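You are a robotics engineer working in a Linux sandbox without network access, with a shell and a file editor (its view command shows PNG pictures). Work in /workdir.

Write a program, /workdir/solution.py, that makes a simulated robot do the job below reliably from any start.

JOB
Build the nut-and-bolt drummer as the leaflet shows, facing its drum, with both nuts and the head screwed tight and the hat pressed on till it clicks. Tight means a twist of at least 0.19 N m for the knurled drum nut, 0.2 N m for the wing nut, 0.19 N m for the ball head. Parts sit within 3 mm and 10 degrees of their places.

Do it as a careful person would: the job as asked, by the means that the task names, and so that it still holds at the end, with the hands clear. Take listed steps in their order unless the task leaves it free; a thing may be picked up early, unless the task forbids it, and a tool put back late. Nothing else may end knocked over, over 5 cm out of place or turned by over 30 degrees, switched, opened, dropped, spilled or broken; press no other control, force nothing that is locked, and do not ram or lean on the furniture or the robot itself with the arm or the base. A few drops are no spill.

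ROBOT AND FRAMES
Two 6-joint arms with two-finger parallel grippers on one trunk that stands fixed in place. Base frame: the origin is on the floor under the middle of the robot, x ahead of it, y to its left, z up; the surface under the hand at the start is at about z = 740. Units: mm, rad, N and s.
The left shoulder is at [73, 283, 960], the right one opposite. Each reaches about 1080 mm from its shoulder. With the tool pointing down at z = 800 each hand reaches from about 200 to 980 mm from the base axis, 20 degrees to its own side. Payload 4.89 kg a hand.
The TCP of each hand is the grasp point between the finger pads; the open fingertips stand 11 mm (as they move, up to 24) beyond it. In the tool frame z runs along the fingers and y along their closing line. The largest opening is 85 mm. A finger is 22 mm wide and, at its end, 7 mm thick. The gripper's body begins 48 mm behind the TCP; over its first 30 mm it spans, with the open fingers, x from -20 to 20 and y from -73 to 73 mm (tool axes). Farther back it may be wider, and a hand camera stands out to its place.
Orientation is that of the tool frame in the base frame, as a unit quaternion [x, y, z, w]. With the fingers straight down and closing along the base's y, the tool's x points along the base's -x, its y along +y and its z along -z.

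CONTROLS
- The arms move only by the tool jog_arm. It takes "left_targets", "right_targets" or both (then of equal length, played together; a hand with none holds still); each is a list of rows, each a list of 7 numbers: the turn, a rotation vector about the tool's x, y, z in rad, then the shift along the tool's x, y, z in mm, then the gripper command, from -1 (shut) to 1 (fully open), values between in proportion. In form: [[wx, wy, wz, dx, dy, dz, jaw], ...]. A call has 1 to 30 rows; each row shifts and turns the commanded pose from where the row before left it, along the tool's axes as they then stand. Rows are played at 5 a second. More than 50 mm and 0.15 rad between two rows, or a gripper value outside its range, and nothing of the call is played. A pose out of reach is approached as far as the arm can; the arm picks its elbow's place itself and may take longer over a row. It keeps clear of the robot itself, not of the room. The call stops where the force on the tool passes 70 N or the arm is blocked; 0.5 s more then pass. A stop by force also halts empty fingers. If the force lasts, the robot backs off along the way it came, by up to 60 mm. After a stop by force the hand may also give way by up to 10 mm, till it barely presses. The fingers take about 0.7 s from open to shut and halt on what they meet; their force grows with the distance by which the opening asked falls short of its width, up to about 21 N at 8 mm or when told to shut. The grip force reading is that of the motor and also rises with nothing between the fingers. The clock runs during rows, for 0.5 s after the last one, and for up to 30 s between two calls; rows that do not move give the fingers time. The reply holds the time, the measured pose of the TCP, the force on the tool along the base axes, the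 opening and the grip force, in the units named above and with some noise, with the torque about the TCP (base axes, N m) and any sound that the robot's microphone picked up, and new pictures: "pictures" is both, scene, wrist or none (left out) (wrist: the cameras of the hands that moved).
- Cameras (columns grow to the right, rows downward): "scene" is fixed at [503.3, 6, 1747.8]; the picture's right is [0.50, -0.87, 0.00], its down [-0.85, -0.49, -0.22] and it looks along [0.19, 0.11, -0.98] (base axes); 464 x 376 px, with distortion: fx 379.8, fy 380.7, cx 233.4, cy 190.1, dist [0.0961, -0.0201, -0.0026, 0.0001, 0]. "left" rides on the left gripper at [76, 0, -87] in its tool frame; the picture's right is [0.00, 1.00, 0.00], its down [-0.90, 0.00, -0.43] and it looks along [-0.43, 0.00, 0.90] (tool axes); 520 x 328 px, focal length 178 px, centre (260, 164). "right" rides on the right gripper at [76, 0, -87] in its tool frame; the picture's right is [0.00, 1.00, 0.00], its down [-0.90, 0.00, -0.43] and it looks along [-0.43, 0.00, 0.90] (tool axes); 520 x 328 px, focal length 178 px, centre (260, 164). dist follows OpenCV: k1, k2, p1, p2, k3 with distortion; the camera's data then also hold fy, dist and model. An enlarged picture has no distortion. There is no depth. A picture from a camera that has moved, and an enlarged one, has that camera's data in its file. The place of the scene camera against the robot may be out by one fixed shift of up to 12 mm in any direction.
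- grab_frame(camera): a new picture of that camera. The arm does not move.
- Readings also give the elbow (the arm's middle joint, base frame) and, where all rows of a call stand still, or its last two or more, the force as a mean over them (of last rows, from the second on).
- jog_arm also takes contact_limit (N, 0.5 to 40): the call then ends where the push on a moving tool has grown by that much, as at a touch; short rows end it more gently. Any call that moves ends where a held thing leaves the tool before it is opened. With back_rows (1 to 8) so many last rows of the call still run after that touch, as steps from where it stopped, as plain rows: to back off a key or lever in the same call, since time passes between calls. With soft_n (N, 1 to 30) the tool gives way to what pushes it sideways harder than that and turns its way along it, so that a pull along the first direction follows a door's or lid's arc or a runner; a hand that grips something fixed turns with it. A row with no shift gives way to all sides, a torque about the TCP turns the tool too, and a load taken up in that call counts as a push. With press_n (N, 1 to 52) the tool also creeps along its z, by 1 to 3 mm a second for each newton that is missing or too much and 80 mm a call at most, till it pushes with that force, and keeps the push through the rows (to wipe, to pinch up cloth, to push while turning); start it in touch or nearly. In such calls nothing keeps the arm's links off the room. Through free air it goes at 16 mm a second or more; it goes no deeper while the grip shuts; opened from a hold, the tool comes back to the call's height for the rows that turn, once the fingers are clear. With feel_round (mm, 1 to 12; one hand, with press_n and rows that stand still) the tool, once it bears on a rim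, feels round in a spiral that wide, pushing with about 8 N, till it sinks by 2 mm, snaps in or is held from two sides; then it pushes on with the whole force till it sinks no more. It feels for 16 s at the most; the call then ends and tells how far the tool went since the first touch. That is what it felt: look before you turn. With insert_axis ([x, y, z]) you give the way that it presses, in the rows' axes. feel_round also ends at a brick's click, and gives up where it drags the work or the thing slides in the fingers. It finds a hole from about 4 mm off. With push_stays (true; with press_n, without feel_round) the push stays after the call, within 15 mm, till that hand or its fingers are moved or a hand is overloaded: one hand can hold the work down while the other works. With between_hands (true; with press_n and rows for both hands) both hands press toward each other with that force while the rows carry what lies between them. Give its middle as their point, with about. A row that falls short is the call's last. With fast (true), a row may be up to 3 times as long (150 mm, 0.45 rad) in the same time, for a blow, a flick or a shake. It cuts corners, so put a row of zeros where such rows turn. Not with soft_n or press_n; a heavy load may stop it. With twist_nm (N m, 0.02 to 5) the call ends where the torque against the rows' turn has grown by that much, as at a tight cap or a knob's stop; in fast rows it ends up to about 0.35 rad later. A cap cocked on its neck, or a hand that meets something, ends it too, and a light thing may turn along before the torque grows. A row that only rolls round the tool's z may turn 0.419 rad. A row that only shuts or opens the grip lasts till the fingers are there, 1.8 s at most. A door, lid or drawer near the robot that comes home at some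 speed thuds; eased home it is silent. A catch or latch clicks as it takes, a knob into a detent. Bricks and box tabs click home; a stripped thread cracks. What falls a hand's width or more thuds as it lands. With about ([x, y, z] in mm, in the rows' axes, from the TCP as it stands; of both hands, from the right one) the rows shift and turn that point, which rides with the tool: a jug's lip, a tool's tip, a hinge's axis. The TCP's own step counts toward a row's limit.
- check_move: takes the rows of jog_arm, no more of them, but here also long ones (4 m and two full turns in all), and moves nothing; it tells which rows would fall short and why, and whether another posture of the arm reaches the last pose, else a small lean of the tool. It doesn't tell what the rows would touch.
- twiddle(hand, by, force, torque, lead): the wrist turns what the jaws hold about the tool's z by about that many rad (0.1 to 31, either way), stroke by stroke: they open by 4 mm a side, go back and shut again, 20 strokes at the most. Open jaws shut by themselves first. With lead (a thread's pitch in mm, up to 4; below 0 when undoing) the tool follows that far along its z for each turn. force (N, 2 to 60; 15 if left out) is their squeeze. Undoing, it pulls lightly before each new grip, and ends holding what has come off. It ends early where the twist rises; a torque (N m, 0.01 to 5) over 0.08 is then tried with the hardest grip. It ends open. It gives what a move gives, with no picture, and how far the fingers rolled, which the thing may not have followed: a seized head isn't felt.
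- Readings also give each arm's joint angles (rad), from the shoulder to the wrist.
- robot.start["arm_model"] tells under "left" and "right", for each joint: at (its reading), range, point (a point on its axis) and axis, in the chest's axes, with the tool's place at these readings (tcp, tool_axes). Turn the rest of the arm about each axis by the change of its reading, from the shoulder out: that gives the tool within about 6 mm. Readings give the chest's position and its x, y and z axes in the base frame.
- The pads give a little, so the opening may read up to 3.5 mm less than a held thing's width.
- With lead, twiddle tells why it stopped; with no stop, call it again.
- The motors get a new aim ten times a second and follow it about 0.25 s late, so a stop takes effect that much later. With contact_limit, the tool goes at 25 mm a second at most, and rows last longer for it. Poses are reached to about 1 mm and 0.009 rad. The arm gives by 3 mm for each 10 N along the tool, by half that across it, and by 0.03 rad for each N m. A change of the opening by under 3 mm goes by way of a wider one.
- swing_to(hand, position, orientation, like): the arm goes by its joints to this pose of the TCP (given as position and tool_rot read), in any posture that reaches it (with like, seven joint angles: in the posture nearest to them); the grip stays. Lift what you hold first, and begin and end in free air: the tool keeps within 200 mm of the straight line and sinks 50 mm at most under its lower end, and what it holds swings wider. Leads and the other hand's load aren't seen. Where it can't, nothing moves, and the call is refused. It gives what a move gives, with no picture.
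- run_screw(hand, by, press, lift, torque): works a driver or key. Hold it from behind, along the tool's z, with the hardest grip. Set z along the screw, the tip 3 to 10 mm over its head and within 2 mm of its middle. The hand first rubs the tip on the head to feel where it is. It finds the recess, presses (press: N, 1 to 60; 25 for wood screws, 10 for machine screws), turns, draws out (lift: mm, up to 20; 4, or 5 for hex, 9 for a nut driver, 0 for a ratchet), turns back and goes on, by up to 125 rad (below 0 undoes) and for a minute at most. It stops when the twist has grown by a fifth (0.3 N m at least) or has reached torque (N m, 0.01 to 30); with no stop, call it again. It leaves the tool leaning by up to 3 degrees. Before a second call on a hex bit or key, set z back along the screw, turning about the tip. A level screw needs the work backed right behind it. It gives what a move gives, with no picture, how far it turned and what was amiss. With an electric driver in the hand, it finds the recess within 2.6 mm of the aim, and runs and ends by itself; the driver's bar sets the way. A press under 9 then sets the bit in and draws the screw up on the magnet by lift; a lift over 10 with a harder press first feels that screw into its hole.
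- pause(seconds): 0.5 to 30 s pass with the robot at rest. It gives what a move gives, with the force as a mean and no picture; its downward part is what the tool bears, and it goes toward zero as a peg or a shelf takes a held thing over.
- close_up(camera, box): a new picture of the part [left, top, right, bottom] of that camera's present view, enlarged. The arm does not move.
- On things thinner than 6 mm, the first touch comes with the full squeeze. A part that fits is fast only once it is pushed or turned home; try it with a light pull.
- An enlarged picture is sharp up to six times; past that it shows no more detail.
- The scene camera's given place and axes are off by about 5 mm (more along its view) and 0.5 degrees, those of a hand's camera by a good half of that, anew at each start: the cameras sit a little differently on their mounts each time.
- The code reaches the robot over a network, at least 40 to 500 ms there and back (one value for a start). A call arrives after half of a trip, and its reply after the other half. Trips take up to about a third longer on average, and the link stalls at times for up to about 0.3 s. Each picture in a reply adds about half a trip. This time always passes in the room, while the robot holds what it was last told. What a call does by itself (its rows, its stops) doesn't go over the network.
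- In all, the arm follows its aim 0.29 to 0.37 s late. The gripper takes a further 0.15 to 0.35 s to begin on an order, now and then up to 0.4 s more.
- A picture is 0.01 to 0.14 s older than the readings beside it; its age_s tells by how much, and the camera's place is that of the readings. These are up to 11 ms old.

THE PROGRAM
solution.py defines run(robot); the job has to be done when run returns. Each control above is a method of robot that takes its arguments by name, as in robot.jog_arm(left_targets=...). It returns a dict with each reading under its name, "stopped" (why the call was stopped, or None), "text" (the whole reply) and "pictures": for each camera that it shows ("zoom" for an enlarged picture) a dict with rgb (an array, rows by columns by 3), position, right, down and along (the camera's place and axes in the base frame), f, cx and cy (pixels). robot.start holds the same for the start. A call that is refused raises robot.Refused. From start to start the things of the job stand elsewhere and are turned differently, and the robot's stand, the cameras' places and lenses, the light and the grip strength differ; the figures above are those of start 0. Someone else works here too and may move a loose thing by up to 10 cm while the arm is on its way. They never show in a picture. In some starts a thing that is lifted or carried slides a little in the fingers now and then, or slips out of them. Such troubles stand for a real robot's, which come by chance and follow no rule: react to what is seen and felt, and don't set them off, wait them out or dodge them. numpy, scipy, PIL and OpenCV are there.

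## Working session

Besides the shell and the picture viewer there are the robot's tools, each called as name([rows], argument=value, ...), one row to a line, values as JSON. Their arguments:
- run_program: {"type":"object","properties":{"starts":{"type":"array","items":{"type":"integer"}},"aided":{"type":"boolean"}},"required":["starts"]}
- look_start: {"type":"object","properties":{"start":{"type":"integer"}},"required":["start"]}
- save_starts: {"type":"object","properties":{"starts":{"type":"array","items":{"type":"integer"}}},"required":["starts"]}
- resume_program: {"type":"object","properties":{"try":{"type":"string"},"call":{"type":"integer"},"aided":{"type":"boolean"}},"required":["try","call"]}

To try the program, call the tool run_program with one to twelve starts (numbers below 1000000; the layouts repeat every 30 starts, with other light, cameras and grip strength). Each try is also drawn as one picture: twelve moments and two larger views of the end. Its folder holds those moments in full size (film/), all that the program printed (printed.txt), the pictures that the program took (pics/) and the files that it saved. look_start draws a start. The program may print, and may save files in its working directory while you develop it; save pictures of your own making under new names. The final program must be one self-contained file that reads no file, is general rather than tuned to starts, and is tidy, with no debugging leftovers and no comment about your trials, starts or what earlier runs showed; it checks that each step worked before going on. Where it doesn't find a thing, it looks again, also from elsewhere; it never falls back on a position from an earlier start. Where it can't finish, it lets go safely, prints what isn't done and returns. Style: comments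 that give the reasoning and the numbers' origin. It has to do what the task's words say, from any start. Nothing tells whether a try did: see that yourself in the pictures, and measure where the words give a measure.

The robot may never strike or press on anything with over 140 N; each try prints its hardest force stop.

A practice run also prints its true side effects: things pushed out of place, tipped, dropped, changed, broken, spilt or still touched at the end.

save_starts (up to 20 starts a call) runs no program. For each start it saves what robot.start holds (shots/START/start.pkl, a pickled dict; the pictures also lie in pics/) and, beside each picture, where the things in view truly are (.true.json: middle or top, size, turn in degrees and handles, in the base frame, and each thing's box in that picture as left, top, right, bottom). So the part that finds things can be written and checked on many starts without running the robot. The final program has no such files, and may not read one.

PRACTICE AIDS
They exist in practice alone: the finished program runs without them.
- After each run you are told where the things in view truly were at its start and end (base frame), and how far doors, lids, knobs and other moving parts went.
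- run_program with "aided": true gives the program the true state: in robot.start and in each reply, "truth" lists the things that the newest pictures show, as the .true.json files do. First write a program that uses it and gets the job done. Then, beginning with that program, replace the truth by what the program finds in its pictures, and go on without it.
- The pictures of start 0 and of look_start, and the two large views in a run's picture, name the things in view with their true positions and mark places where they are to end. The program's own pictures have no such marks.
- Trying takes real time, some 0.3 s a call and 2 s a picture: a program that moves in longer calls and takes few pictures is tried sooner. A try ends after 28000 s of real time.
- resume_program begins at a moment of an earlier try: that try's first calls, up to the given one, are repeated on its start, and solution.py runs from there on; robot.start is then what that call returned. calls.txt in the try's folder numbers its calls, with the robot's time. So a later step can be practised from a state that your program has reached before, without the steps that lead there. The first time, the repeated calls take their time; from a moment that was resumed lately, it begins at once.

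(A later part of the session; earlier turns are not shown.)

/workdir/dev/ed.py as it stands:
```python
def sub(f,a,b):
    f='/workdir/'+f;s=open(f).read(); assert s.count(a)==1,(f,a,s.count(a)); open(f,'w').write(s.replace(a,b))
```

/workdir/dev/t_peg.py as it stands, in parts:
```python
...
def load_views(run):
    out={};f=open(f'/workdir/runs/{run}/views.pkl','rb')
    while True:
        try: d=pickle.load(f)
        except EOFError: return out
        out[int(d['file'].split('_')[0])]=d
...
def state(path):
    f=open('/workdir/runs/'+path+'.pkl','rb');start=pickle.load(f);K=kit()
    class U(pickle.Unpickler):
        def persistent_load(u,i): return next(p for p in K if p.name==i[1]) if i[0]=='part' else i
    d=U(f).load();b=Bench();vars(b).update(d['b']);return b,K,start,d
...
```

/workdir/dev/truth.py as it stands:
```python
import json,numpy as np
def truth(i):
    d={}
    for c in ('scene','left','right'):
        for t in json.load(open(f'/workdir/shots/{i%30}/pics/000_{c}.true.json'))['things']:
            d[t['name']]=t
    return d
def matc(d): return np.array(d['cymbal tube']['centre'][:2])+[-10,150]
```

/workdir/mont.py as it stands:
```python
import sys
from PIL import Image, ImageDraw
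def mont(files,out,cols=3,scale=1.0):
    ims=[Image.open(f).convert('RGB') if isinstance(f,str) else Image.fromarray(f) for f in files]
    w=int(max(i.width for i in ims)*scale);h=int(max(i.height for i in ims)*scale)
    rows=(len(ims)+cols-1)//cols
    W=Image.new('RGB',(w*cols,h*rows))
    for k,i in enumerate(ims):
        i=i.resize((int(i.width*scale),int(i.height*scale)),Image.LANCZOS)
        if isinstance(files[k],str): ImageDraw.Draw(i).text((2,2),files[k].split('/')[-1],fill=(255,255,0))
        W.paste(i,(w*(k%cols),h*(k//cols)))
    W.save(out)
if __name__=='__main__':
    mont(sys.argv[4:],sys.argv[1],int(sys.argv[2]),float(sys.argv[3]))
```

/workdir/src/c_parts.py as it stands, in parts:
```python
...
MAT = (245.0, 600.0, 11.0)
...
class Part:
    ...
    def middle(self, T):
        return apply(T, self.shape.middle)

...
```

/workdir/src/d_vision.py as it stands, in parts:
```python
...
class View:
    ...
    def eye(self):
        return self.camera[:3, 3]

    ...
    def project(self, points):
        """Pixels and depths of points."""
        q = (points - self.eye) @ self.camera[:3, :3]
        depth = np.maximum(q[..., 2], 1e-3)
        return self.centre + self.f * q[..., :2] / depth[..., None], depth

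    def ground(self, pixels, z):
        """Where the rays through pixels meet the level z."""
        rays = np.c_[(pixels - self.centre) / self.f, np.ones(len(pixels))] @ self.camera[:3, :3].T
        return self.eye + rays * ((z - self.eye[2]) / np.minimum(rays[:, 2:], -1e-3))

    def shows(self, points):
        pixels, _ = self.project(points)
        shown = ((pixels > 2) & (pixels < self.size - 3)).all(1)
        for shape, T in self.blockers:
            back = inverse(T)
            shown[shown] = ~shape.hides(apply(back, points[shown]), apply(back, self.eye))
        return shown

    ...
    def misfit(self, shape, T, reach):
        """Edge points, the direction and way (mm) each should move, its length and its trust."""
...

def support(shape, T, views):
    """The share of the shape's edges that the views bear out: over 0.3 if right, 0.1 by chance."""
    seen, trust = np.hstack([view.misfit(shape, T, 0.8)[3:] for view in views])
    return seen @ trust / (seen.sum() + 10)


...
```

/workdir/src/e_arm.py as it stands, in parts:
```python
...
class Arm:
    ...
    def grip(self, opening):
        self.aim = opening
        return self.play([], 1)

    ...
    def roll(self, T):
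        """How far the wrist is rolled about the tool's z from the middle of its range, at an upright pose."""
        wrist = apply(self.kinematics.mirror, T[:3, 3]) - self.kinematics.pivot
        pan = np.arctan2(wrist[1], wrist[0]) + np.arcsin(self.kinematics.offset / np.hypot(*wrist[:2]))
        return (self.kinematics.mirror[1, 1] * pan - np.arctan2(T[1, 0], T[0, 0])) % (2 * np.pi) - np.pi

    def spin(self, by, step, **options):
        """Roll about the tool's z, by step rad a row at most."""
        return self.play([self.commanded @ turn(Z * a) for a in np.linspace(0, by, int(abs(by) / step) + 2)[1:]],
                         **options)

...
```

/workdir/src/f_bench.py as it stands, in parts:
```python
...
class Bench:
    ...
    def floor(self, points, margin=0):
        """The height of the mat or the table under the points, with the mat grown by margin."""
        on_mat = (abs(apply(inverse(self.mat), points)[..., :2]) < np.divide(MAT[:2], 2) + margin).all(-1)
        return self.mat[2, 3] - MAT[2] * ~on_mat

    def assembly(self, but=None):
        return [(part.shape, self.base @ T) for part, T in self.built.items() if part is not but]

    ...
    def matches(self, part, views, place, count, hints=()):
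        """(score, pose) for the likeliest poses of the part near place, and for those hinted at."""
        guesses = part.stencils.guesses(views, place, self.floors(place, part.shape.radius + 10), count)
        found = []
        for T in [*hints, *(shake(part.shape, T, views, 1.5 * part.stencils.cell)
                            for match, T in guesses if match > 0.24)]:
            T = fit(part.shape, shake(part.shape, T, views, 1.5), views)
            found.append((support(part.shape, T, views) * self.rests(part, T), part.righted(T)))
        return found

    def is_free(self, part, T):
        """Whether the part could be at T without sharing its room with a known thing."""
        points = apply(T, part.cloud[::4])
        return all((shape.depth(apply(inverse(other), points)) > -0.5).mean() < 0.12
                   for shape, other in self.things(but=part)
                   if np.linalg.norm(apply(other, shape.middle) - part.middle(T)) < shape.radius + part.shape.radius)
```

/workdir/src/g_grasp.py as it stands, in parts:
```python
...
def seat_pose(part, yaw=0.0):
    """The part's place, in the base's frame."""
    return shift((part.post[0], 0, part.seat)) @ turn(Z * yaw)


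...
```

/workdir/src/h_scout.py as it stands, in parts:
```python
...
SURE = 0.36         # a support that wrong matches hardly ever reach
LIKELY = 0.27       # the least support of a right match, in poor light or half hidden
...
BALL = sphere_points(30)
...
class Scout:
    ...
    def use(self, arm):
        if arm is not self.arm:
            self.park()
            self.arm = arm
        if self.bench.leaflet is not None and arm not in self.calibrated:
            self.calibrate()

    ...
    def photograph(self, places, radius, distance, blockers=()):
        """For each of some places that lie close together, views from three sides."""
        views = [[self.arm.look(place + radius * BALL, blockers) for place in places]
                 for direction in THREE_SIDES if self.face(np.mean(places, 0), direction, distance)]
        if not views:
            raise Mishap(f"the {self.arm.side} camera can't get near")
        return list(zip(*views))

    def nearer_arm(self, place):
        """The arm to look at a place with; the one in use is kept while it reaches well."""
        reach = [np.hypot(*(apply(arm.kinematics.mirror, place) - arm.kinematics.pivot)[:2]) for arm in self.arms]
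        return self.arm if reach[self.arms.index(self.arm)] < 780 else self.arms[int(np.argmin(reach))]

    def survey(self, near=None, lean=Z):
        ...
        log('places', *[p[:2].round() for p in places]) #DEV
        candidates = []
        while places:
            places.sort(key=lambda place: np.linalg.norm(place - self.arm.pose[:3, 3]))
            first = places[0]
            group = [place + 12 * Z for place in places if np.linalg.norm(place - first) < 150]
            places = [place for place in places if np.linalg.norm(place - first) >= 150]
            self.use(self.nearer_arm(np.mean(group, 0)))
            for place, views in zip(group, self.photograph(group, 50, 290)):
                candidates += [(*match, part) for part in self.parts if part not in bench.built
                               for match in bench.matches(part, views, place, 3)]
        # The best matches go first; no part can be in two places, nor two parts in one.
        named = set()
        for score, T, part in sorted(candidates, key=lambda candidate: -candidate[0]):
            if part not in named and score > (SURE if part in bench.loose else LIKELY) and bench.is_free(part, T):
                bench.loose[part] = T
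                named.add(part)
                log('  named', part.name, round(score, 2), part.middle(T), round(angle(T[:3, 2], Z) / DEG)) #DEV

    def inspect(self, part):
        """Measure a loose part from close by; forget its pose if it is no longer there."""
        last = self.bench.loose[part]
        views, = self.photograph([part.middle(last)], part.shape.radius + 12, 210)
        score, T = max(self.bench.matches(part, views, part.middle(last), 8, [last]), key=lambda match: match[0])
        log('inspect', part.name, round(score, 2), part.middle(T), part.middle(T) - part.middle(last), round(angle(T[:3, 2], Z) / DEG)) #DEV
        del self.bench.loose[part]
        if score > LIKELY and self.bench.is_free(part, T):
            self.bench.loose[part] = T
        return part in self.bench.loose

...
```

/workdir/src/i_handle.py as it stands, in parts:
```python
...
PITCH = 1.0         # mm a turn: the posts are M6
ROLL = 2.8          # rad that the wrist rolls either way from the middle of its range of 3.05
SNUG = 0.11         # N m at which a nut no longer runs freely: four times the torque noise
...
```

```bash
cd /workdir && cat src/i_handle.py src/j_build.py; cat dev/rec.py dev/x2.py
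```

```text
# ----------------------------------------------------------------------------
# Taking a part to its post.
# ----------------------------------------------------------------------------

TOUCH = 4.0         # N that count as a touch: well over the force noise of 0.6 N
PUSH = 10.0         # N: twice the drag of a part along its post, and half what moves it in the fingers
PITCH = 1.0         # mm a turn: the posts are M6
ROLL = 2.8          # rad that the wrist rolls either way from the middle of its range of 3.05
SNUG = 0.11         # N m at which a nut no longer runs freely: four times the torque noise


class Handling:
    """One go at a part: it is picked up, and put on its post or set down to be taken anew."""

    def __init__(self, scout, part, plan):
        self.scout, self.arm, self.bench = scout, scout.arm, scout.bench
        self.part, self.plan = part, plan
        self.lying = self.bench.loose[part]
        self.hold = plan.hold
        goal = inverse(self.bench.base) @ plan.goal
        self.yaw, self.end = np.arctan2(goal[1, 0], goal[0, 0]), goal[2, 3] - part.seat

    @property
    def held(self):
        """The pose of the part in the hand."""
        return self.arm.pose @ inverse(self.hold)

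    @property
    def offset(self):
        """Where the part in the hand is, from its seat."""
        return apply(inverse(self.bench.base @ seat_pose(self.part)), self.held[:3, 3])

    def at(self, height):
        """The tool's pose that has the part on its post, so high over its seat."""
        return self.bench.base @ seat_pose(self.part, self.yaw) @ shift(height * Z) @ self.hold

    def perform(self):
        try:
            self.pick()
            if self.plan.final:
                self.mount()
            else:
                self.set_down(self.plan.goal)
        finally:
            self.let_go()

    def check_grip(self):
        # The pads give, so that the opening reads up to 3.5 mm less than the width.
        if not -4.5 < self.arm.opening - self.plan.width < 3:
            raise Mishap(f"the fingers are {self.arm.opening:.0f} mm apart, not {self.plan.width:.0f}")

    def pick(self):
        arm, part, T = self.arm, self.part, self.lying
        self.bench.tried.append(T @ self.hold)
        arm.travel(T @ self.hold @ shift(-BACK_OFF * Z), self.bench.relief(), self.plan.opening)
        # Someone may have moved it while the hand was on its way.
        views = self.scout.look_at(part, T)
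        seen = fit(part.shape, T, views, prior=(T, stiffness(1 * DEG, 0.4)))
        log('last look', views[0].file, round(support(part.shape, seen, views), 2), part.middle(seen) - part.middle(T)) #DEV
        if support(part.shape, seen, views) < FAINT:
            raise Mishap("it no longer lies where it was measured")
        grasp = shift(part.middle(seen) - part.middle(T)) @ T @ self.hold
        above = shift(SCRAPE * self.plan.scrapes * Z) @ grasp
        if arm.go(above, 4, contact_limit=TOUCH) and apply(inverse(above), arm.pose[:3, 3])[2] < -2.5:
            raise Mishap("the fingers met something on their way in")
        if self.plan.scrapes:
            arm.go(shift(-2.5 * Z) @ grasp, 0.6, contact_limit=TOUCH)
        arm.grip(max(0, self.plan.width - 10))      # 8 mm short gives the full force
        # The pads centre the part between them; the other ways it stays where it lay.
        self.hold = self.hold @ shift(apply(inverse(grasp), arm.pose[:3, 3]) * (1, 0, 1))
        self.check_grip()
        if arm.go(shift(20 * Z) @ arm.commanded, 5, rest=0, contact_limit=PUSH):
            self.check_grip()
            arm.go(above, 4, contact_limit=PUSH)
            raise Mishap("it is caught on something")
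        self.check_grip()
        arm.load = apply(inverse(self.hold), part.cloud)
        del self.bench.loose[part]

    def see_held(self):
        """Measure how the part sits in the fingers, where it may slide and swivel between the pads."""
        self.check_grip()
        shape, T = self.part.shape, self.held
        views = self.scout.look_at(self.part, T)
        axes = np.kron(np.eye(2), self.arm.pose[:3, :3])
        prior = (T, axes @ stiffness(np.array([0.3, 1.5, 1]) * DEG, np.array([1, 0.3, 0.5])) @ axes.T)
        starts = T, shake(shape, T, views, 3), shake(shape, shake(shape, T, views, 8), views, 2)
        options = [fit(shape, start, views, prior=prior) for start in starts]
        # The farther a pose is from the last one, the more clearly it has to match better.
        scores = [support(shape, option, views) - 0.03 * k for k, option in enumerate(options)]
        seen = options[np.argmax(scores)]
        log('held', views[0].file, np.round(scores, 2), 'tool shift', (self.part.middle(seen) - self.part.middle(T)) @ self.arm.pose[:3, :3], 'turn', rotvec_of(seen @ inverse(T)) @ self.arm.pose[:3, :3] / DEG) #DEV
        show(views[0], [(shape, seen)]) #DEV
        if max(scores) < FAINT:
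            raise Mishap("it has shifted too far in the fingers")
        self.hold = inverse(seen) @ self.arm.pose
        self.arm.load = apply(inverse(self.hold), self.part.cloud)

    def hover(self, height, tries=0):
        """Line the bore up with the post; after two tries, the aim goes round it in a spiral."""
        self.see_held()
        self.scout.track_base(self.scout.look_at_base(self.part, self.held))
        wanted = shift(0.35 * np.sqrt(max(0, tries - 1)) * heading(2.4 * tries)) @ self.at(height)
        self.arm.go(wanted, 3, rest=1, contact_limit=PUSH)
        self.arm.centre(wanted, apply(inverse(self.hold), self.part.mouth * Z), 0.3)
        log('hover', tries, self.offset, rotvec_of(inverse(self.bench.base @ seat_pose(self.part, self.yaw)) @ self.held) / DEG) #DEV

    def lower(self, height, step, force):
        """Go straight down or up to this height over the seat, unless it takes more than the force."""
        return self.arm.go(shift((height - self.offset[2]) * Z) @ self.arm.commanded, step, rest=1, contact_limit=force)

    def mount(self):
        arm, part, relief = self.arm, self.part, self.bench.relief()
        if part.twist:      # wind the wrist back as far as still leaves the camera on the open side
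            self.yaw += arm.roll(self.at(0)) + 1.2
        arm.travel(self.at(part.reach + 14), relief)
        self.see_held()
        while not arm.fits(self.at(self.end + 1), relief, (self.plan.width, self.plan.opening), roomy=False):
            self.end += 1
            if self.end > part.reach - 4:
                raise Mishap("as it now sits in the fingers, they are in the way")
        arm.go(self.at(part.reach + 3), 4, rest=1, contact_limit=TOUCH)
        if part.twist or part.snaps:
            for tries in range(5):
                self.hover(part.reach + 2, tries)
                if self.catch_thread() if part.twist else self.press():
                    return
                self.lower(part.reach + 3, 3, PUSH)
            raise Mishap("it doesn't catch on its post")
        for gate in (part.reach, SHOULDER - part.seat)[:1 + (part.post == FIGURE)]:
            self.pass_gate(gate)
        # Stopped short, it is on its post all the same, and is pushed home afterwards.
        for _ in range(3):
            if not arm.go(self.at(self.end), 3.5, rest=1, contact_limit=1.8 * PUSH):
                break
            log('slide stopped', self.offset, arm.force) #DEV
            self.hover(self.offset[2] + 1.5)
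        log('slid to', self.offset, self.end, arm.force) #DEV

    def pass_gate(self, gate):
        """Get the bore over the post's tip or its square shoulder, which it meets at this height.

        The play is only 0.4 mm a side there, so it may take some light pecks.
        """
        for tries in range(14):
            self.hover(gate + 2, tries)
            self.lower(max(self.end, gate - 5), 1.5, PUSH)
            log('peck', round(gate, 1), self.offset, self.arm.force) #DEV
            if self.offset[2] < gate - 2.5:
                self.see_held()     # it may only have swivelled in the fingers
                if self.offset[2] < gate - 2.5:
                    return
            self.lower(gate + 2, 3, PUSH)
        self.lower(self.part.reach + 3, 3, PUSH)
        raise Mishap("it won't go down its post")

    def catch_thread(self):
        """Set the part on its thread, give it the first turn and try it with a light pull."""
        arm = self.arm
        self.lower(self.part.reach - 5, 1, TOUCH)
        rest, stroke = self.offset[2], ROLL - arm.roll(arm.pose)
        axis, start = self.held[:3, 3], arm.commanded
        helix = [shift(-Z * a * PITCH / (2 * np.pi)) @ turn_about(axis, -Z * a) @ start
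                 for a in np.linspace(0, stroke, int(stroke / 0.13) + 2)]
        crossed = arm.play(helix, 4, twist_nm=1.5 * SNUG)
        log('first turn', round(rest, 1), crossed, self.offset, arm.force); tru(self.scout, self.part.name) #DEV
        self.check_grip()
        if not crossed:
            weight, low = arm.force[2], arm.commanded
            arm.go(shift(1.5 * Z) @ low, 0.8, rest=4)
            pull = weight - arm.force[2]
            log('pull', pull, self.offset, arm.force); tru(self.scout, self.part.name, 'base') #DEV
            arm.go(low, 0.8, rest=0)
            if pull > 1.5:
                return True
        done = np.argmin([np.linalg.norm(rotvec_of(T @ inverse(arm.pose))) for T in helix])
        arm.play(helix[done::-1])
        return False

    def press(self):
        """Push the part onto its peg, ever harder, till it is heard to click."""
        for force in (15, 25, 38):
            self.lower(-1 - 0.3 * force, 1, force)      # the arm gives by 0.3 mm for each newton
            log('press', force, self.offset, self.arm.force, self.arm.heard) #DEV
            if "snap" in self.arm.heard or "click" in self.arm.heard:
                return True
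            self.see_held()
            if self.offset[2] > self.part.reach - 1.5:      # it bears on the peg's rim
                break
        return False

    def set_down(self, goal):
        arm = self.arm
        arm.travel(shift(20 * Z) @ goal @ self.hold, self.bench.relief())
        with suppress(Mishap):      # however it sits in the fingers, it has to be put down
            self.see_held()
        arm.go(shift(8 * Z) @ goal @ self.hold, 4, rest=0, contact_limit=TOUCH) \
            or arm.go(shift(-6 * Z) @ goal @ self.hold, 1.5, contact_limit=TOUCH)
        log('set down', (self.held - goal)[:3, 3], arm.force) #DEV
        self.bench.loose[self.part], arm.load = self.held, None

    def let_go(self):
        """Empty the hand without dropping the part, and note where the part should be."""
        arm, bench, part = self.arm, self.bench, self.part
        if arm.load is not None:
            in_hand = arm.opening > arm.aim + 3
            over_post = np.hypot(*self.offset[:2]) < 5
            if over_post and (self.offset[2] < part.reach or not in_hand):
                T = inverse(bench.base) @ self.held
                bench.built[part] = seat_pose(part, np.arctan2(T[1, 0], T[0, 0])) \
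                    @ shift(Z * min(self.offset[2], part.reach) * bool(part.twist))
            elif in_hand:
                relief = bench.relief()
                goal = spot_for(arm, relief, free_spots(bench, relief, part, self.lying), part, self.lying[2, :3],
                                self.plan.hold, (self.plan.width, self.plan.opening))
                self.set_down(self.lying if goal is None else goal)
        if arm.aim != OPEN:
            arm.grip(self.plan.opening)
            arm.load = None
            arm.go(arm.commanded @ shift(-BACK_OFF * Z), 8, rest=0)


# ----------------------------------------------------------------------------
# The job, step by step.
# ----------------------------------------------------------------------------

ATTEMPTS = 12       # goes at one part, those that only turn it over included
SEATED = 1.6        # mm over its seat: half the job's 3 mm, and three times the error of the measurement


class Builder(Scout):

    def __init__(self, robot):
        super().__init__(robot)
        self.to_do = list(self.parts)

    def build(self):
        self.get_bearings()
        self.survey()
        while self.to_do:
            save(self, str(12 - len(self.to_do))); TAG[0] = self.to_do[0].name #DEV
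            self.install(self.to_do[0])
            print(f"{self.to_do.pop(0).name}: in place")

    def install(self, part):
        for _ in range(ATTEMPTS):
            try:
                if part not in self.bench.built:
                    Handling(self, part, self.prepare(part)).perform()
                if part in self.bench.built:
                    return self.finish(part)
            except Mishap as mishap:
                print(f"{part.name}: {mishap}; looking again")
                log('MISHAP', part.name, mishap) #DEV
        raise Trouble(f"the {part.name} could not be put in place")

    def prepare(self, part):
        """Find the part, bring the handier arm to it and plan the grasp."""
        bench, near = self.bench, self.arm.pose[:3, 3]
        for search, lean in enumerate((Z, Z, heading(230 * DEG, 22 * DEG), heading(130 * DEG, 22 * DEG), None)):
            if part in bench.loose:
                near = part.middle(bench.loose[part])
                plans = [(plan.cost + 0.5 * (arm is not self.arm), arm.side, arm)
                         for arm in self.arms if (plan := plan_grasp(arm, bench, part))]
                self.use(min(plans)[2] if plans else self.nearer_arm(near))
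                if self.inspect(part):
                    break
            if lean is None:
                raise Trouble(f"the {part.name} is nowhere to be seen")
            if search == 2:     # it may have been taken for another part
                bench.loose.clear()
            self.survey(None if search else near, lean)
        plan = plan_grasp(self.arm, bench, part)
        if plan is None:
            raise Mishap(f"the {self.arm.side} hand can't get hold of it")
        log('plan', self.arm.side, round(plan.cost, 2), plan.width, plan.opening, 'final', plan.final, 'lean', angle((bench.loose[part] @ plan.hold)[:3, 2], -Z) // DEG, angle((plan.goal @ plan.hold)[:3, 2], -Z) // DEG, 'tip', apply(plan.hold, Z * fingertip(plan.width)), 'goal', plan.goal[:3, 3]) #DEV
        return plan

    def finish(self, part):
        """Bring a part that is on its post home, and see that it sits right."""
        bench, height = self.bench, self.find_on_post(part)
        if part.twist:
            self.screw(part)
            if self.find_on_post(part) > 3:
                raise Trouble(f"the {part.name} has seized short of its seat")
            return
        for force in (PUSH, 2 * PUSH):
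            if height > SEATED and not part.snaps:
                self.push_home(part, force)
                height = self.find_on_post(part)
        T = bench.built[part]
        askew = max(angle(T[:3, 2], Z), angle(T[:3, 0], X) * (len(part.yaws) == 1))
        if height > 2.5 or askew > 9 * DEG:
            bench.loose[part] = bench.base @ bench.built.pop(part)
            raise Mishap(f"it sits {height:.1f} mm high and {askew / DEG:.0f} degrees askew")

    def push_home(self, part, force):
        """Press a part that hangs on its post down, with a fingertip on either side of the post."""
        arm, bench = self.arm, self.bench
        opening = 13 if part.post == FIGURE else 10
        top = part.cloud[np.hypot(*part.cloud[:, :2].T) < opening / 2 + 7, 2].max()
        tips = shift(Z * (top + fingertip(opening))) @ DOWN
        clear = shift(Z * (bench.built[part][2, 3] - part.seat + 5))
        relief = bench.relief()
        for T in sorted((bench.base @ seat_pose(part, k * np.pi / 2) @ tips for k in range(4)), key=awkwardness):
            if arm.fits(clear @ T, relief, (opening,)):
                arm.travel(shift(Z * (part.reach + part.mouth + 12)) @ T, relief, opening)
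                arm.go(clear @ T, 5, rest=0, contact_limit=PUSH) or arm.go(shift(-3 * Z) @ T, 1.5, contact_limit=force)
                log('pushed', (arm.pose - T)[:3, 3], arm.force) #DEV
                return

    def screw(self, part):
        """Run the part down its thread in strokes of the wrist, and tighten it."""
        arm, bench = self.arm, self.bench
        frame, width, length, *_ = part.pinches[0]
        # The fingertips reach 8 mm past the line of touch, but stay 2.5 mm over the part's underside.
        hold = frame @ shift(Z * (max(2.5 - frame[2, 3], -length / 2 - 8) + fingertip(width))) @ DOWN
        clear = 2 * np.hypot(*part.cloud[:, :2].T).max() + 8
        seen = bench.built[part]
        height, yaw = seen[2, 3] - part.seat, np.arctan2(seen[1, 0], seen[0, 0])
        home, snug = (bench.base @ seat_pose(part))[:3, 3], False
        for stroke in range(24):    # 7 turns of thread, half a turn a stroke at the least, and some to spare
            nut = bench.base @ bench.built[part]
            # The wing nut can only be taken between its wings, so every half turn.
            back = (arm.roll(bench.base @ seat_pose(part, yaw) @ hold) + ROLL) % (2 * np.pi)
            hold = hold @ turn(-Z * (back // np.pi * np.pi if part.fold else back))
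            grasp = seat_pose(part, yaw) @ shift(Z * max(0, height)) @ hold
            if stroke:
                arm.spin(arm.roll(bench.base @ grasp) - arm.roll(arm.commanded), 0.41)
            else:
                arm.travel(shift(BACK_OFF * Z) @ bench.base @ grasp, bench.relief(), clear)
            self.track_base(self.look_at_base(part, nut))
            # Each grip draws the loose base along a little; aiming toward where it stood keeps it there.
            astray = (bench.base @ seat_pose(part))[:3, 3] - home
            if arm.go(shift(-astray.clip(-0.6, 0.6)) @ bench.base @ grasp, 4, rest=0, contact_limit=PUSH):
                raise Mishap("the fingers met something on their way in")
            arm.grip(0 if snug else width - 5)
            if not -4.5 < arm.opening - width < 4:
                arm.grip(clear)
                raise Mishap("the fingers don't find it on its post")
            # The stop comes 0.3 s late, so the strokes get slower toward the seat. The twist
            # asked for is 0.1 N m over the job's, which covers the noise of the reading.
            start = arm.roll(arm.pose)
            left = height * 2 * np.pi / PITCH - (ROLL - start)
            stopped = arm.spin(1.2 if snug else ROLL - start, 0.04 if snug else 0.41 if left > 6 else 0.2, rest=0,
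                               twist_nm=part.twist + 0.1 if snug else SNUG)
            turned = arm.roll(arm.pose) - start
            height, yaw = height - turned * PITCH / (2 * np.pi), yaw - turned
            bench.built[part] = seat_pose(part, yaw) @ shift(Z * max(0, height))
            log('stroke', round(turned, 2), round(height, 2), bool(stopped), arm.torque, astray[:2]) #DEV
            arm.grip(clear)
            # It is tight once a fresh grip meets the full twist almost at once.
            if snug and stopped and turned < 0.12:
                return
            snug = bool(stopped)
        raise Trouble(f"the {part.name} doesn't get tight")


def run(robot):
    builder = Builder(robot)
    try:
        builder.build()
        print("The drummer is built.")
    except (Trouble, robot.Refused) as trouble:
        print(f"Stopped: {trouble}. Not done: {', '.join(part.name for part in builder.to_do)}.")
    try:
        builder.park()
    except (Trouble, robot.Refused) as trouble:
        print(f"The hand could not be taken away: {trouble}.")

# ---- dev recorder ----
import os, pickle, time, traceback
cv2.setNumThreads(1)
_LOG=open('log.txt','w'); _T0=time.time()
np.set_printoptions(precision=2,suppress=True,linewidth=200)
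def log(*a): print('%5.0f'%(time.time()-_T0),*a,file=_LOG,flush=True)
TAG=['']
_look=Arm.look
def _rec(self,points=None,blockers=()):
    v=_look(self,points,blockers)
    f=sorted((x for x in os.listdir('pics') if x.endswith('.png')),key=lambda x:int(x.split('_')[0]))[-1]
    v.file=f
    with open('views.pkl','ab') as o: pickle.dump(dict(file=f,tag=TAG[0],side=self.side,pose=self.pose,opening=self.opening,correction=self.correction,bias=self.bias),o)
    return v
Arm.look=_rec
class Spy:
    def __init__(s,robot): s._r=robot;s.start=robot.start;s.Refused=robot.Refused;s.n=0
    def __getattr__(s,name):
        f=getattr(s._r,name)
        def call(**k):
            s.n+=1;r=f(**k)
            if name in('close_up','grab_frame'): return r
            side=k.get('hand') or ('left' if 'left_targets' in k else 'right')
            o={a:b for a,b in k.items() if 'targets' not in a and a!='hand'}
            extra=r['text'].split('chest axes')[-1].split('\n',1)[1:] if 'chest axes' in r['text'] else [r['text']]
            g=lambda x:r.get(side+'_'+x)
            with open('calls.log','a') as F: print(s.n,'t',r.get('time'),name,side[0],len(k.get(side+'_targets',[])),o or '','p',g('position'),'o',g('opening'),g('finger_force'),'F',g('wrist_force'),'M',g('wrist_torque'),'q',g('joint angles'),' '.join(extra).replace('\n',' | '),file=F)
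            with open('rows.pkl','ab') as F: pickle.dump((s.n,side,k,g('position'),g('tool_rot'),r['stopped'],' '.join(extra)),F)
            return r
        return call
os.makedirs('fits',exist_ok=True)
def show(view,items):
    im=cv2.resize(view.rgb.astype(np.uint8),None,fx=2,fy=2,interpolation=cv2.INTER_CUBIC)
    for shape,T in items:
        for p in (view.outline(shape,T)[1]+.5)*2: cv2.circle(im,(int(p[0]),int(p[1])),1,(255,0,255),-1)
    cv2.imwrite('fits/'+view.file.split('_')[0]+'.jpg',im[...,::-1])
class _P(pickle.Pickler):
    def persistent_id(s,o):
        if isinstance(o,Spy): return ('robot',)
        if isinstance(o,Part): return ('part',o.name)
        if isinstance(o,Arm): return ('arm',o.side)
        if isinstance(o,Plan): return ('plan',vars(o))
def save(s,name,**extra):
    r=s.arm.robot
    with open('state_%s.pkl'%name,'wb') as f:
        pickle.dump({k:v for k,v in s.start0.items()},f)
        _P(f).dump(dict(s={k:v for k,v in vars(s).items() if k not in('bench','start0')},b={k:v for k,v in vars(s.bench).items() if 'shape' not in k},arms=[{k:v for k,v in vars(a).items() if k!='kinematics'} for a in s.arms],extra=extra,n=r.n))
    log('SAVED',name,r.n)
def fresh(robot):
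    s=Builder(Spy(robot));s.start0=dict(robot.start);return s
def restore(robot,path):
    r=Spy(robot);f=open('/workdir/runs/'+path+'.pkl','rb');r.start=pickle.load(f);s=Builder(r);s.start0=r.start
    class U(pickle.Unpickler):
        def persistent_load(u,i): return r if i[0]=='robot' else Plan(**i[1]) if i[0]=='plan' else next(p for p in s.parts if p.name==i[1]) if i[0]=='part' else s.arms[i[1]=='right']
    d=U(f).load();vars(s).update(d['s']);vars(s.bench).update(d['b']);r.n=d['n']
    for a,v in zip(s.arms,d['arms']):
        vars(a).update(v)
        if a.side+'_position' in robot.start: a.read(robot.start)
        if 'commanded' not in v: a.commanded=a.pose
    return s,d['extra']
def tru(s,*names):
    r=s.arm.robot.grab_frame(camera=s.arm.side)
    for t in r.get('truth') or []:
        if any(n in t['name'] for n in names): log('   TRUTH',{k:v for k,v in t.items() if k not in('box','size','boxes')})
def run(robot):
    s=fresh(robot)
    try: s.build();print('BUILT');log('BUILT')
    except Exception: log(traceback.format_exc());print('FAILED')
    save(s,'end');s.park()
```

```bash
cd /workdir && cat dev/ed.py dev/t_peg.py dev/t_rest.py lg.sh cl.sh; ls runs | tail -20; grep -n "named\|places\|MISHAP" runs/015_start12/log.txt | head -50
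```

```text
def sub(f,a,b):
    f='/workdir/'+f;s=open(f).read(); assert s.count(a)==1,(f,a,s.count(a)); open(f,'w').write(s.replace(a,b))
from tools import *
def load_views(run):
    out={};f=open(f'/workdir/runs/{run}/views.pkl','rb')
    while True:
        try: d=pickle.load(f)
        except EOFError: return out
        out[int(d['file'].split('_')[0])]=d
def view(run,n,V={}):
    if run not in V: V[run]=load_views(run)
    d=V[run][n];p=json.load(open(f'/workdir/runs/{run}/pics/'+d['file'].replace('.png','.json')))
    p['rgb']=cv2.imread(f'/workdir/runs/{run}/pics/'+d['file'])[...,::-1]
    p['position']=np.array(p['position'])
    return View(p,d['bias'],d['correction'],[(Fingers(d['opening']),d['pose'])])
def state(path):
    f=open('/workdir/runs/'+path+'.pkl','rb');start=pickle.load(f);K=kit()
    class U(pickle.Unpickler):
        def persistent_load(u,i): return next(p for p in K if p.name==i[1]) if i[0]=='part' else i
    d=U(f).load();b=Bench();vars(b).update(d['b']);return b,K,start,d
if __name__=='__main__':
    b,K,_,_=state('014_start10/state_10')
    s=Shape(1,.5).lathe([(3,0),(3,12)],(10,-150))
    mont([draw(view('014_start10',n),[(s,b.mat)]) for n in (746,748)],'/tmp/m.png',2,.6)
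from t_peg import *
b,K,start,d=state('015_start0/state_end')
class R: pass
R.start=start;arm=Arm(R,'left')
U=np.vstack([Z,-Z,sphere_points(20000)]);tree=KDTree(U);near=tree.query(U,40)[1]
def rests(p):
    h=np.concatenate([((p.shape.centroid-p.shape.corners)@u.T).max(0) for u in np.array_split(U,20)]);r=near[np.arange(len(U)),h[near].argmin(1)]
    for _ in range(8): r=r[r]
    return r
def put(p,T,xy):
    c=apply(T,p.shape.corners);T=shift([*(xy-p.middle(T)[:2]),0])@T
    return p.righted(shift(Z*(b.floor(p.middle(T))-c[:,2].min()))@T)
rng=np.random.default_rng(int(sys.argv[1]));b.built={}
for p in K:
    r=rests(p);tl=np.arccos(abs(U[r,2]) if p.reversible else U[r,2])/DEG;bins=np.round(tl/12)
    for bn in np.unique(bins):
        m=bins==bn
        if m.mean()<.015 or (bn==0 and 'skin' not in p.name and p.name!='cymbal') or (sys.argv[2:] and not any(x in p.name for x in sys.argv[2:])): continue
        T=put(p,turn(Z*rng.uniform(0,6.3))@turn(swing(U[rng.choice(r[m])],Z)),np.array([[560,200],[790,270]][rng.integers(2)]));o='%-10s %2.0f%%'%(p.name[:10],m.mean()*100)
        for k in range(5):
            b.loose={p:T};t=time.time();pl=plan_grasp(arm,b,p);o+=' | %3.0f:'%(angle(T[:3,2],Z)/DEG)+('%.0fs'%(time.time()-t) if time.time()-t>3 else '')
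            if pl is None: o+=' NONE';break
            o+=' c%.1f w%.0f%s l%.0f/%.0f'%(pl.cost,pl.width,'S'*int(pl.scrapes),angle((T@pl.hold)[:3,2],-Z)/DEG,angle((pl.goal@pl.hold)[:3,2],-Z)/DEG)
            if pl.final: break
            o+=' >%.0f'%(angle(pl.goal[:3,2],Z)/DEG)
            up=U[r[tree.query(pl.goal[2,:3])[1]]];T=put(p,turn(swing(pl.goal[:3,:3]@up,Z))@pl.goal,p.middle(pl.goal)[:2])
        else: o+=' LOOP'
        print(o,flush=True)
    b.built[p]=seat_pose(p)
#!/bin/bash
# lg.sh rundir [grep -v pattern]
grep -v -E "named|places${2:+|$2}" /workdir/runs/$1/log.txt | sed "s/'//g; s/name: //; s/TRUTH//; s/_zoom.png//; s/np.float64//g; s/\.0\b//g; s/  */ /g; s/stopped in row.*measured one/STOP/; s/centre: //; s/foot_top_z: //" | cut -c1-${W:-200}
#!/bin/bash
# cl.sh rundir from to
awk -v a=$2 -v b=$3 '$1>=a&&$1<=b' /workdir/runs/$1/calls.log | sed "s/ q \[.*, \([-0-9.]*\)\] / q6 \1 /; s/jog_arm //; s/'//g; s/,//g; s/stopped in row \([0-9]*\) ([a-z ]*): the force on the tool changed by as much as was asked; the commanded pose now lies on the rows line as far along as the tool got/TOUCH\1/; s/stopped in row \([0-9]*\) ([a-z ]*): the torque grew by the amount asked; the commanded pose is now the measured one/TWIST\1/; s/contact_limit/cl/" | cut -c1-${W:-260}
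007_start19
007_start5
007_start6
008_start0
008_start1
009_start1
009_start7
010_start1
011_start1
012_start7
013_start7
014_start1
014_start10
014_start12
014_start7
015_start0
015_start12
015_start5
015_start6
016_start6
6:  143 places [549. 295.] [785. 366.] [886. 321.] [762.  90.] [779. 259.] [781. 222.] [782. 182.] [625. 216.] [741. 102.] [542. 179.] [523. -26.] [ 549. -107.] [709. -81.] [ 777. -288.] [ 623. -174.] [ 701. -176.] [ 728. -147.]
7:  285   named cymbal 0.7 [ 705.15 -154.56  765.86] 0
8:  285   named copper drum 0.67 [746.13  95.22 768.49] 0
9:  285   named drum skin 0.64 [ 620.04 -155.05  764.58] 0
10:  285   named cymbal tube 0.59 [699.79 -69.54 785.89] 0
11:  285   named hat 0.59 [771.11 260.53 758.16] 1
12:  285   named ball head 0.57 [785.09 364.47 766.71] 0
13:  285   named long stool nut 0.49 [521.21 -25.87 753.53] 0
14:  285   named leg piece 0.48 [545.45 277.64 748.47] 32
15:  285   named arm piece 0.45 [773.61 200.33 756.1 ] 25
16:  285   named knurled drum nut 0.4 [538.87 178.66 746.51] 3
17:  285   named body spring 0.36 [627.29 212.79 768.97] 0
50:  386 MISHAP knurled drum nut it no longer lies where it was measured
52:  411 places [476. 213.] [ 549. -107.]
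53:  431   named wing nut 0.53 [ 550.24 -104.65  749.25] 1
54:  431   named knurled drum nut 0.46 [476.48 211.53 746.59] 2
55:  431   named cymbal 0.46 [ 559.51 -121.32  767.15] 110
56:  431   named cymbal tube 0.36 [ 561.96 -136.26  749.02] 89
96:  723 MISHAP cymbal tube the left hand can't get hold of it
98:  732 MISHAP cymbal tube the left hand can't get hold of it
100:  740 MISHAP cymbal tube the left hand can't get hold of it
102:  749 MISHAP cymbal tube the left hand can't get hold of it
104:  757 MISHAP cymbal tube the left hand can't get hold of it
106:  766 MISHAP cymbal tube the left hand can't get hold of it
108:  775 MISHAP cymbal tube the left hand can't get hold of it
110:  784 MISHAP cymbal tube the left hand can't get hold of it
112:  792 MISHAP cymbal tube the left hand can't get hold of it
114:  801 MISHAP cymbal tube the left hand can't get hold of it
116:  810 MISHAP cymbal tube the left hand can't get hold of it
118:  818 MISHAP cymbal tube the left hand can't get hold of it
```

```bash
cd /workdir && cp -r src bak/src016 && python3 - <<'E'
import sys; sys.path.insert(0,'dev')
from ed import sub
sub('src/d_vision.py','''def support(shape, T, views):
    """The share of the shape's edges that the views bear out: over 0.3 if right, 0.1 by chance."""
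    seen, trust = np.hstack([view.misfit(shape, T, 0.8)[3:] for view in views])
    return seen @ trust / (seen.sum() + 10)
''','''def support(shape, T, views, telling=lambda points, eye: True):
    """The share of the shape's edges that the views bear out: over 0.3 if right, 0.1 by chance."""
    borne, length = 0, 10       # the 10 mm keep a glimpse from counting as proof
    for view in views:
        points, _, _, seen, trust = view.misfit(shape, T, 0.8)
        borne, length = borne + seen @ (trust * telling(points, view.eye)), length + seen.sum()
    return borne / length
''')
sub('src/f_bench.py','''    def assembly(self''','''    def off_the_edge(self, points, eye):
        """Whether points are seen clear of the mat's edge, which bears out any shape laid along it."""
        hits = (eye + (points - eye) * (self.mat[2, 3] - down - eye[2]) / (points - eye)[:, 2:] for down in (0, MAT[2]))
        return np.all([self.floor(hit, -2) == self.floor(hit, 2) for hit in hits], 0)

    def assembly(self''')
sub('src/f_bench.py','support(part.shape, T, views) * self.rests','support(part.shape, T, views, self.off_the_edge) * self.rests')
E
cat > dev/t_false.py <<'E'
from t_peg import *
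run='015_start12'
b,K,start,d=state(run+'/state_end')
V=load_views(run)
# find the triples of views that look at a place
def triples(place):
    out=[]
    for n in V:
        if 'zoom' not in V[n]['file']: continue
        v=view(run,n);px,dep=v.project(np.array([place]))
        if np.linalg.norm(px[0]-v.size/2)<25 and 230<np.linalg.norm(v.eye-place)<380: out.append((n,round(v.f/dep[0],2)))
    return out
place=np.array([549,-107,752.]);print(triples(place))
E
cd dev && python3 t_false.py
```

```text
[(297, np.float64(3.13)), (299, np.float64(3.05)), (302, np.float64(3.09))]
```

```bash
cd /workdir/dev && cat >> t_false.py <<'E'
views=[view(run,n) for n in (297,299,302)]
for p in K:
    m=sorted(b.matches(p,views,place,3),key=lambda m:-m[0])
    print(p.name,[(round(s,2),round(support(p.shape,T,views),2)) for s,T in m])
E
python3 t_false.py; sed -n 1,6p ../runs/015_start12/log.txt | cut -c1-200
```

```text
[(297, np.float64(3.13)), (299, np.float64(3.05)), (302, np.float64(3.09))]
copper drum []
drum skin [(np.float64(0.03), np.float64(0.18)), (np.float64(0.01), np.float64(0.45)), (np.float64(0.01), np.float64(0.37))]
knurled drum nut []
cymbal tube [(np.float64(0.05), np.float64(0.36)), (np.float64(0.05), np.float64(0.34)), (np.float64(0.04), np.float64(0.31))]
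cymbal [(np.float64(0.01), np.float64(0.43)), (np.float64(0.01), np.float64(0.48)), (np.float64(0.0), np.float64(0.34))]
wing nut [(np.float64(0.49), np.float64(0.53)), (np.float64(0.48), np.float64(0.53)), (np.float64(0.38), np.float64(0.4))]
long stool nut []
leg piece []
body spring []
arm piece [(np.float64(0.02), np.float64(0.14)), (np.float64(0.01), np.float64(0.14)), (np.float64(0.01), np.float64(0.15))]
ball head []
hat [(np.float64(0.06), np.float64(0.18)), (np.float64(0.02), np.float64(0.25)), (np.float64(0.02), np.float64(0.24))]
   14 base [642.83  78.67 751.  ] [np.float64(0.3161429549480173), np.float64(0.6585163138817682)]
   22 leaflet [858.84 107.1  740.06] [-0.  -0.   0.8] 0.6302899586682713
   55 cal left [645.17  80.16 751.03] [  0.05  -0.04 -90.05] [-0.18  2.58  0.5 ] [ 0.07 -0.13  0.27] 7 0.6019437545167095
   65 leaflet [860.94 106.47 739.98] [ 0.01 -0.03  0.46] 0.5667854892718209
  130 cal right [645.02  80.27 751.04] [  0.01   0.01 -89.9 ] [-0.05  2.45 -2.93] [ 0.17 -0.17 -0.01] 7 0.6364879017280578
  143 places [549. 295.] [785. 366.] [886. 321.] [762.  90.] [779. 259.] [781. 222.] [782. 182.] [625. 216.] [741. 102.] [542. 179.] [523. -26.] [ 549. -107.] [709. -81.] [ 777. -288.] [ 623. -174.] [
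```

```bash
cd /workdir/dev && cat > t_false2.py <<'E'
from t_peg import *
run='015_start12'
b,K,start,d=state(run+'/state_0')
V=load_views(run)
place=np.array([549,-107,752.]);L=[]
for n in V:
    if 'zoom' not in V[n]['file'] or n>d['n']: continue
    v=view(run,n);px,dep=v.project(np.array([place]))
    if np.linalg.norm(px[0]-v.size/2)<200 and 200<np.linalg.norm(v.eye-place)<480: print(n,px[0],v.size,round(v.f/dep[0],2),np.linalg.norm(v.eye-place));L.append(n)
E
python3 t_false2.py; grep -n "def mont" -A8 tools.py; grep -n "def draw" -A8 tools.py
```

```text
64 [137.24 246.56] [520 328] 1.19 394.7570469478291
109 [377.37 246.21] [520 328] 1.21 402.9098707469885
125 [253.89  86.75] [520 328] 4.37 320.2519737129275
8:def draw(view,items,up=2,crop=None):
9-    im=cv2.resize(view.rgb.astype(np.uint8),None,fx=up,fy=up,interpolation=cv2.INTER_CUBIC)
10-    allp=[]
11-    for shape,T in items:
12-        px=view.outline(shape,T)[1];allp.append(px)
13-        for p in (px+.5)*up: 
14-            cv2.circle(im,(int(p[0]),int(p[1])),1,(255,0,255),-1)
15-    if crop:
16-        allp=np.vstack(allp)
```

```bash
cd /workdir/dev && cat >> t_false2.py <<'E'
for n in range(108,160):
    if n in V and 'zoom' in V[n]['file']:
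        v=view(run,n);px,dep=v.project(np.array([place]));print(n,v.eye.round(),px[0].round(),v.ground(np.array([v.size/2]),752)[0,:2].round())
E
python3 t_false2.py
```

```text
64 [137.24 246.56] [520 328] 1.19 394.7570469478291
109 [377.37 246.21] [520 328] 1.21 402.9098707469885
125 [253.89  86.75] [520 328] 4.37 320.2519737129275
109 [ 487. -218. 1134.] [377. 246.] [ 485. -205.]
111 [ 590. -291. 1000.] [ 497. -127.] [ 621. -163.]
112 [ 590. -291. 1000.] [209. -49.] [598. -71.]
113 [ 590. -291. 1000.] [ 641. -528.] [ 705. -165.]
114 [ 590. -291. 1000.] [ 590. -657.] [ 734. -135.]
115 [ 590. -291. 1000.] [ 335. -539.] [714. -63.]
118 [ 590.   19. 1001.] [436. -87.] [ 621. -190.]
119 [ 590.   19. 1001.] [294. -41.] [ 588. -125.]
120 [ 590.   19. 1001.] [ 401. -486.] [ 706. -191.]
121 [ 590.   19. 1001.] [ 283. -655.] [ 735. -160.]
122 [ 591.   18. 1001.] [  75. -567.] [715. -89.]
124 [ 648. -138. 1055.] [472. -88.] [ 619. -177.]
125 [ 648. -138. 1055.] [254.  87.] [ 564. -105.]
126 [ 648. -138. 1055.] [ 507. -429.] [ 703. -179.]
127 [ 648. -138. 1055.] [ 420. -557.] [ 732. -149.]
128 [ 648. -138. 1055.] [ 190. -467.] [712. -77.]
131 [ 706. -445.  991.] [ 1740. -1424.] [ 776. -281.]
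133 [ 707. -133.  991.] [ 1058. -1262.] [ 775. -294.]
135 [ 763. -289. 1046.] [1083. -917.] [ 775. -288.]
139 [ 696.   -5. 1000.] [ -783. -1032.] [763. 100.]
140 [ 696.   -5. 1000.] [-736. -853.] [740. 113.]
141 [ 696.   -5. 1000.] [-1151. -1159.] [785. 199.]
142 [ 696.   -5. 1000.] [-1276. -1137.] [784. 243.]
144 [ 697.  303. 1000.] [-1147. -1110.] [762.  73.]
145 [ 697.  303. 1000.] [-1035.  -936.] [739.  85.]
146 [ 697.  303. 1000.] [-1595. -1317.] [784. 172.]
147 [ 697.  303. 1000.] [-1720. -1321.] [782. 215.]
150 [ 753.  149. 1053.] [-615. -765.] [760.  86.]
151 [ 753.  149. 1053.] [-602. -648.] [737.  98.]
152 [ 753.  149. 1053.] [-959. -875.] [781. 184.]
153 [ 753.  149. 1053.] [-1087.  -868.] [780. 228.]
156 [747. 159. 995.] [-2105. -1431.] [776. 269.]
157 [747. 159. 995.] [-3481. -2666.] [884. 326.]
158 [747. 159. 995.] [-2481. -1461.] [783. 387.]
```

```bash
cd /workdir && python3 - <<'E'
import sys; sys.path.insert(0,'dev')
from ed import sub
sub('src/h_scout.py','''            for place, views in zip(group, self.photograph(group, 50, 290)):
''','''            for place, views in zip(group, self.photograph(group, 50, 290)):
                if not all(view.shows(place + 15 * BALL).all() for view in views):      # at the group's rim
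                    views, = self.photograph([place], 50, 290)
''')
sub('src/h_scout.py','''            if part not in named and score > (SURE if part in bench.loose else LIKELY) and bench.is_free(part, T):
                bench.loose[part] = T
                named.add(part)
''','''            if part not in named and score > (SURE if part in bench.loose else LIKELY) and bench.is_free(part, T):
                named.add(part)
                elsewhere = np.linalg.norm(part.middle(T) - part.middle(bench.loose.get(part, T))) > 10
                if not (elsewhere and self.inspect(part)):      # it has moved only if its old place is empty
                    bench.loose[part] = T
''')
sub('src/h_scout.py','''    def inspect(self, part):
        """Measure a loose part from close by; forget its pose if it is no longer there."""
        last = self.bench.loose[part]
''','''    def inspect(self, part, arm=None):
        """Measure a loose part from close by; forget its pose if it is no longer there."""
        last = self.bench.loose[part]
        self.use(arm or self.nearer_arm(part.middle(last)))
''')
sub('src/j_build.py','''                self.use(min(plans)[2] if plans else self.nearer_arm(near))
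                if self.inspect(part):
''','''                if self.inspect(part, min(plans)[2] if plans else None):
''')
sub('src/j_build.py','''        home, snug = (bench.base @ seat_pose(part))[:3, 3], False
        for stroke in range(24):    # 7 turns of thread, half a turn a stroke at the least, and some to spare
''','''        home = (bench.base @ seat_pose(part))[:3, 3]
        snug, proofs, extra = False, 0, 0.1     # the extra twist covers the noise of its reading
        for stroke in range(30):    # 7 turns of thread, half a turn a stroke at the least, and as many to spare
''')
sub('src/j_build.py','''            arm.grip(0 if snug else width - 5)
            if not -4.5''','''            start = arm.roll(arm.pose)
            near = height * 2 * np.pi / PITCH < ROLL - start + 6    # this stroke ends within a turn of the seat
            arm.grip(0 if snug or near else width - 5)
            if not -4.5''')
sub('src/j_build.py','''            # The stop comes 0.3 s late, so the strokes get slower toward the seat. The twist
            # asked for is 0.1 N m over the job's, which covers the noise of the reading.
            start = arm.roll(arm.pose)
            left = height * 2 * np.pi / PITCH - (ROLL - start)
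            stopped = arm.spin(1.2 if snug else ROLL - start, 0.04 if snug else 0.41 if left > 6 else 0.2, rest=0,
                               twist_nm=part.twist + 0.1 if snug else SNUG)
''','''            # The stop comes 0.3 s late, so the strokes get slower toward the seat.
            if snug:
                stopped = arm.spin(1.2, 0.04, rest=0, twist_nm=part.twist + extra)
            else:
                stopped = arm.spin(ROLL - start, 0.2 if near else 0.41, rest=0, twist_nm=SNUG)
''')
sub('src/j_build.py','''            # It is tight once a fresh grip meets the full twist almost at once.
            if snug and stopped and turned < 0.12:
                return
            snug = bool(stopped)
''','''            proofs += bool(snug and stopped)
            if proofs == 2:     # a second, fresh grip has met the full twist as well
                return
            if snug and not stopped and height < 1:     # a weak grip slips from 0.26 N m on
                extra = max(0.03, extra - 0.02)
            snug = bool(stopped) or height < -1.2
''')
E
cd dev; python3 t_rest.py 0 leg arm wing cymbal
```

```text
cymbal tub 99% |  90: c2.9 w12 l30/60
cymbal     48% |   0: c3.8 w48S l0/0
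cymbal     52% | 180: c9.4 w48S l45/55 >80 |   0: c3.8 w48S l0/0
wing nut   12% |  90: c6.7 w17 l26/44 >88 |   0: c1.6 w32 l0/0
wing nut   47% |  90: c6.8 w32 l1/56 >34 |   0: c0.8 w13 l0/0
wing nut   18% | 120: c9.5 w32S l45/44 >31 |   0: c0.7 w13 l0/0
wing nut    2% | 180: c6.5 w13 l45/47 >88 |   0: c0.6 w13 l0/0
leg piece  26% |  32: c0.9 w25 l17/15
leg piece  35% |  93: NONE
leg piece  38% | 174: c6.6 w25 l21/55 >110 |  32: c0.7 w25 l17/15
arm piece  35% |  24: c1.3 w21 l11/15
arm piece   7% |  90: NONE
arm piece   5% |  90: c7.7 w21S l22/37 >40 |  24: c1.3 w21 l24/0
arm piece   4% | 111: NONE
arm piece  36% | 147: c8.7 w53 l42/54 >51 |  24: c1.3 w21 l11/15
arm piece  13% | 180: c8.4 w53 l60/49 >72 |  24: c1.1 w21 l24/0
```

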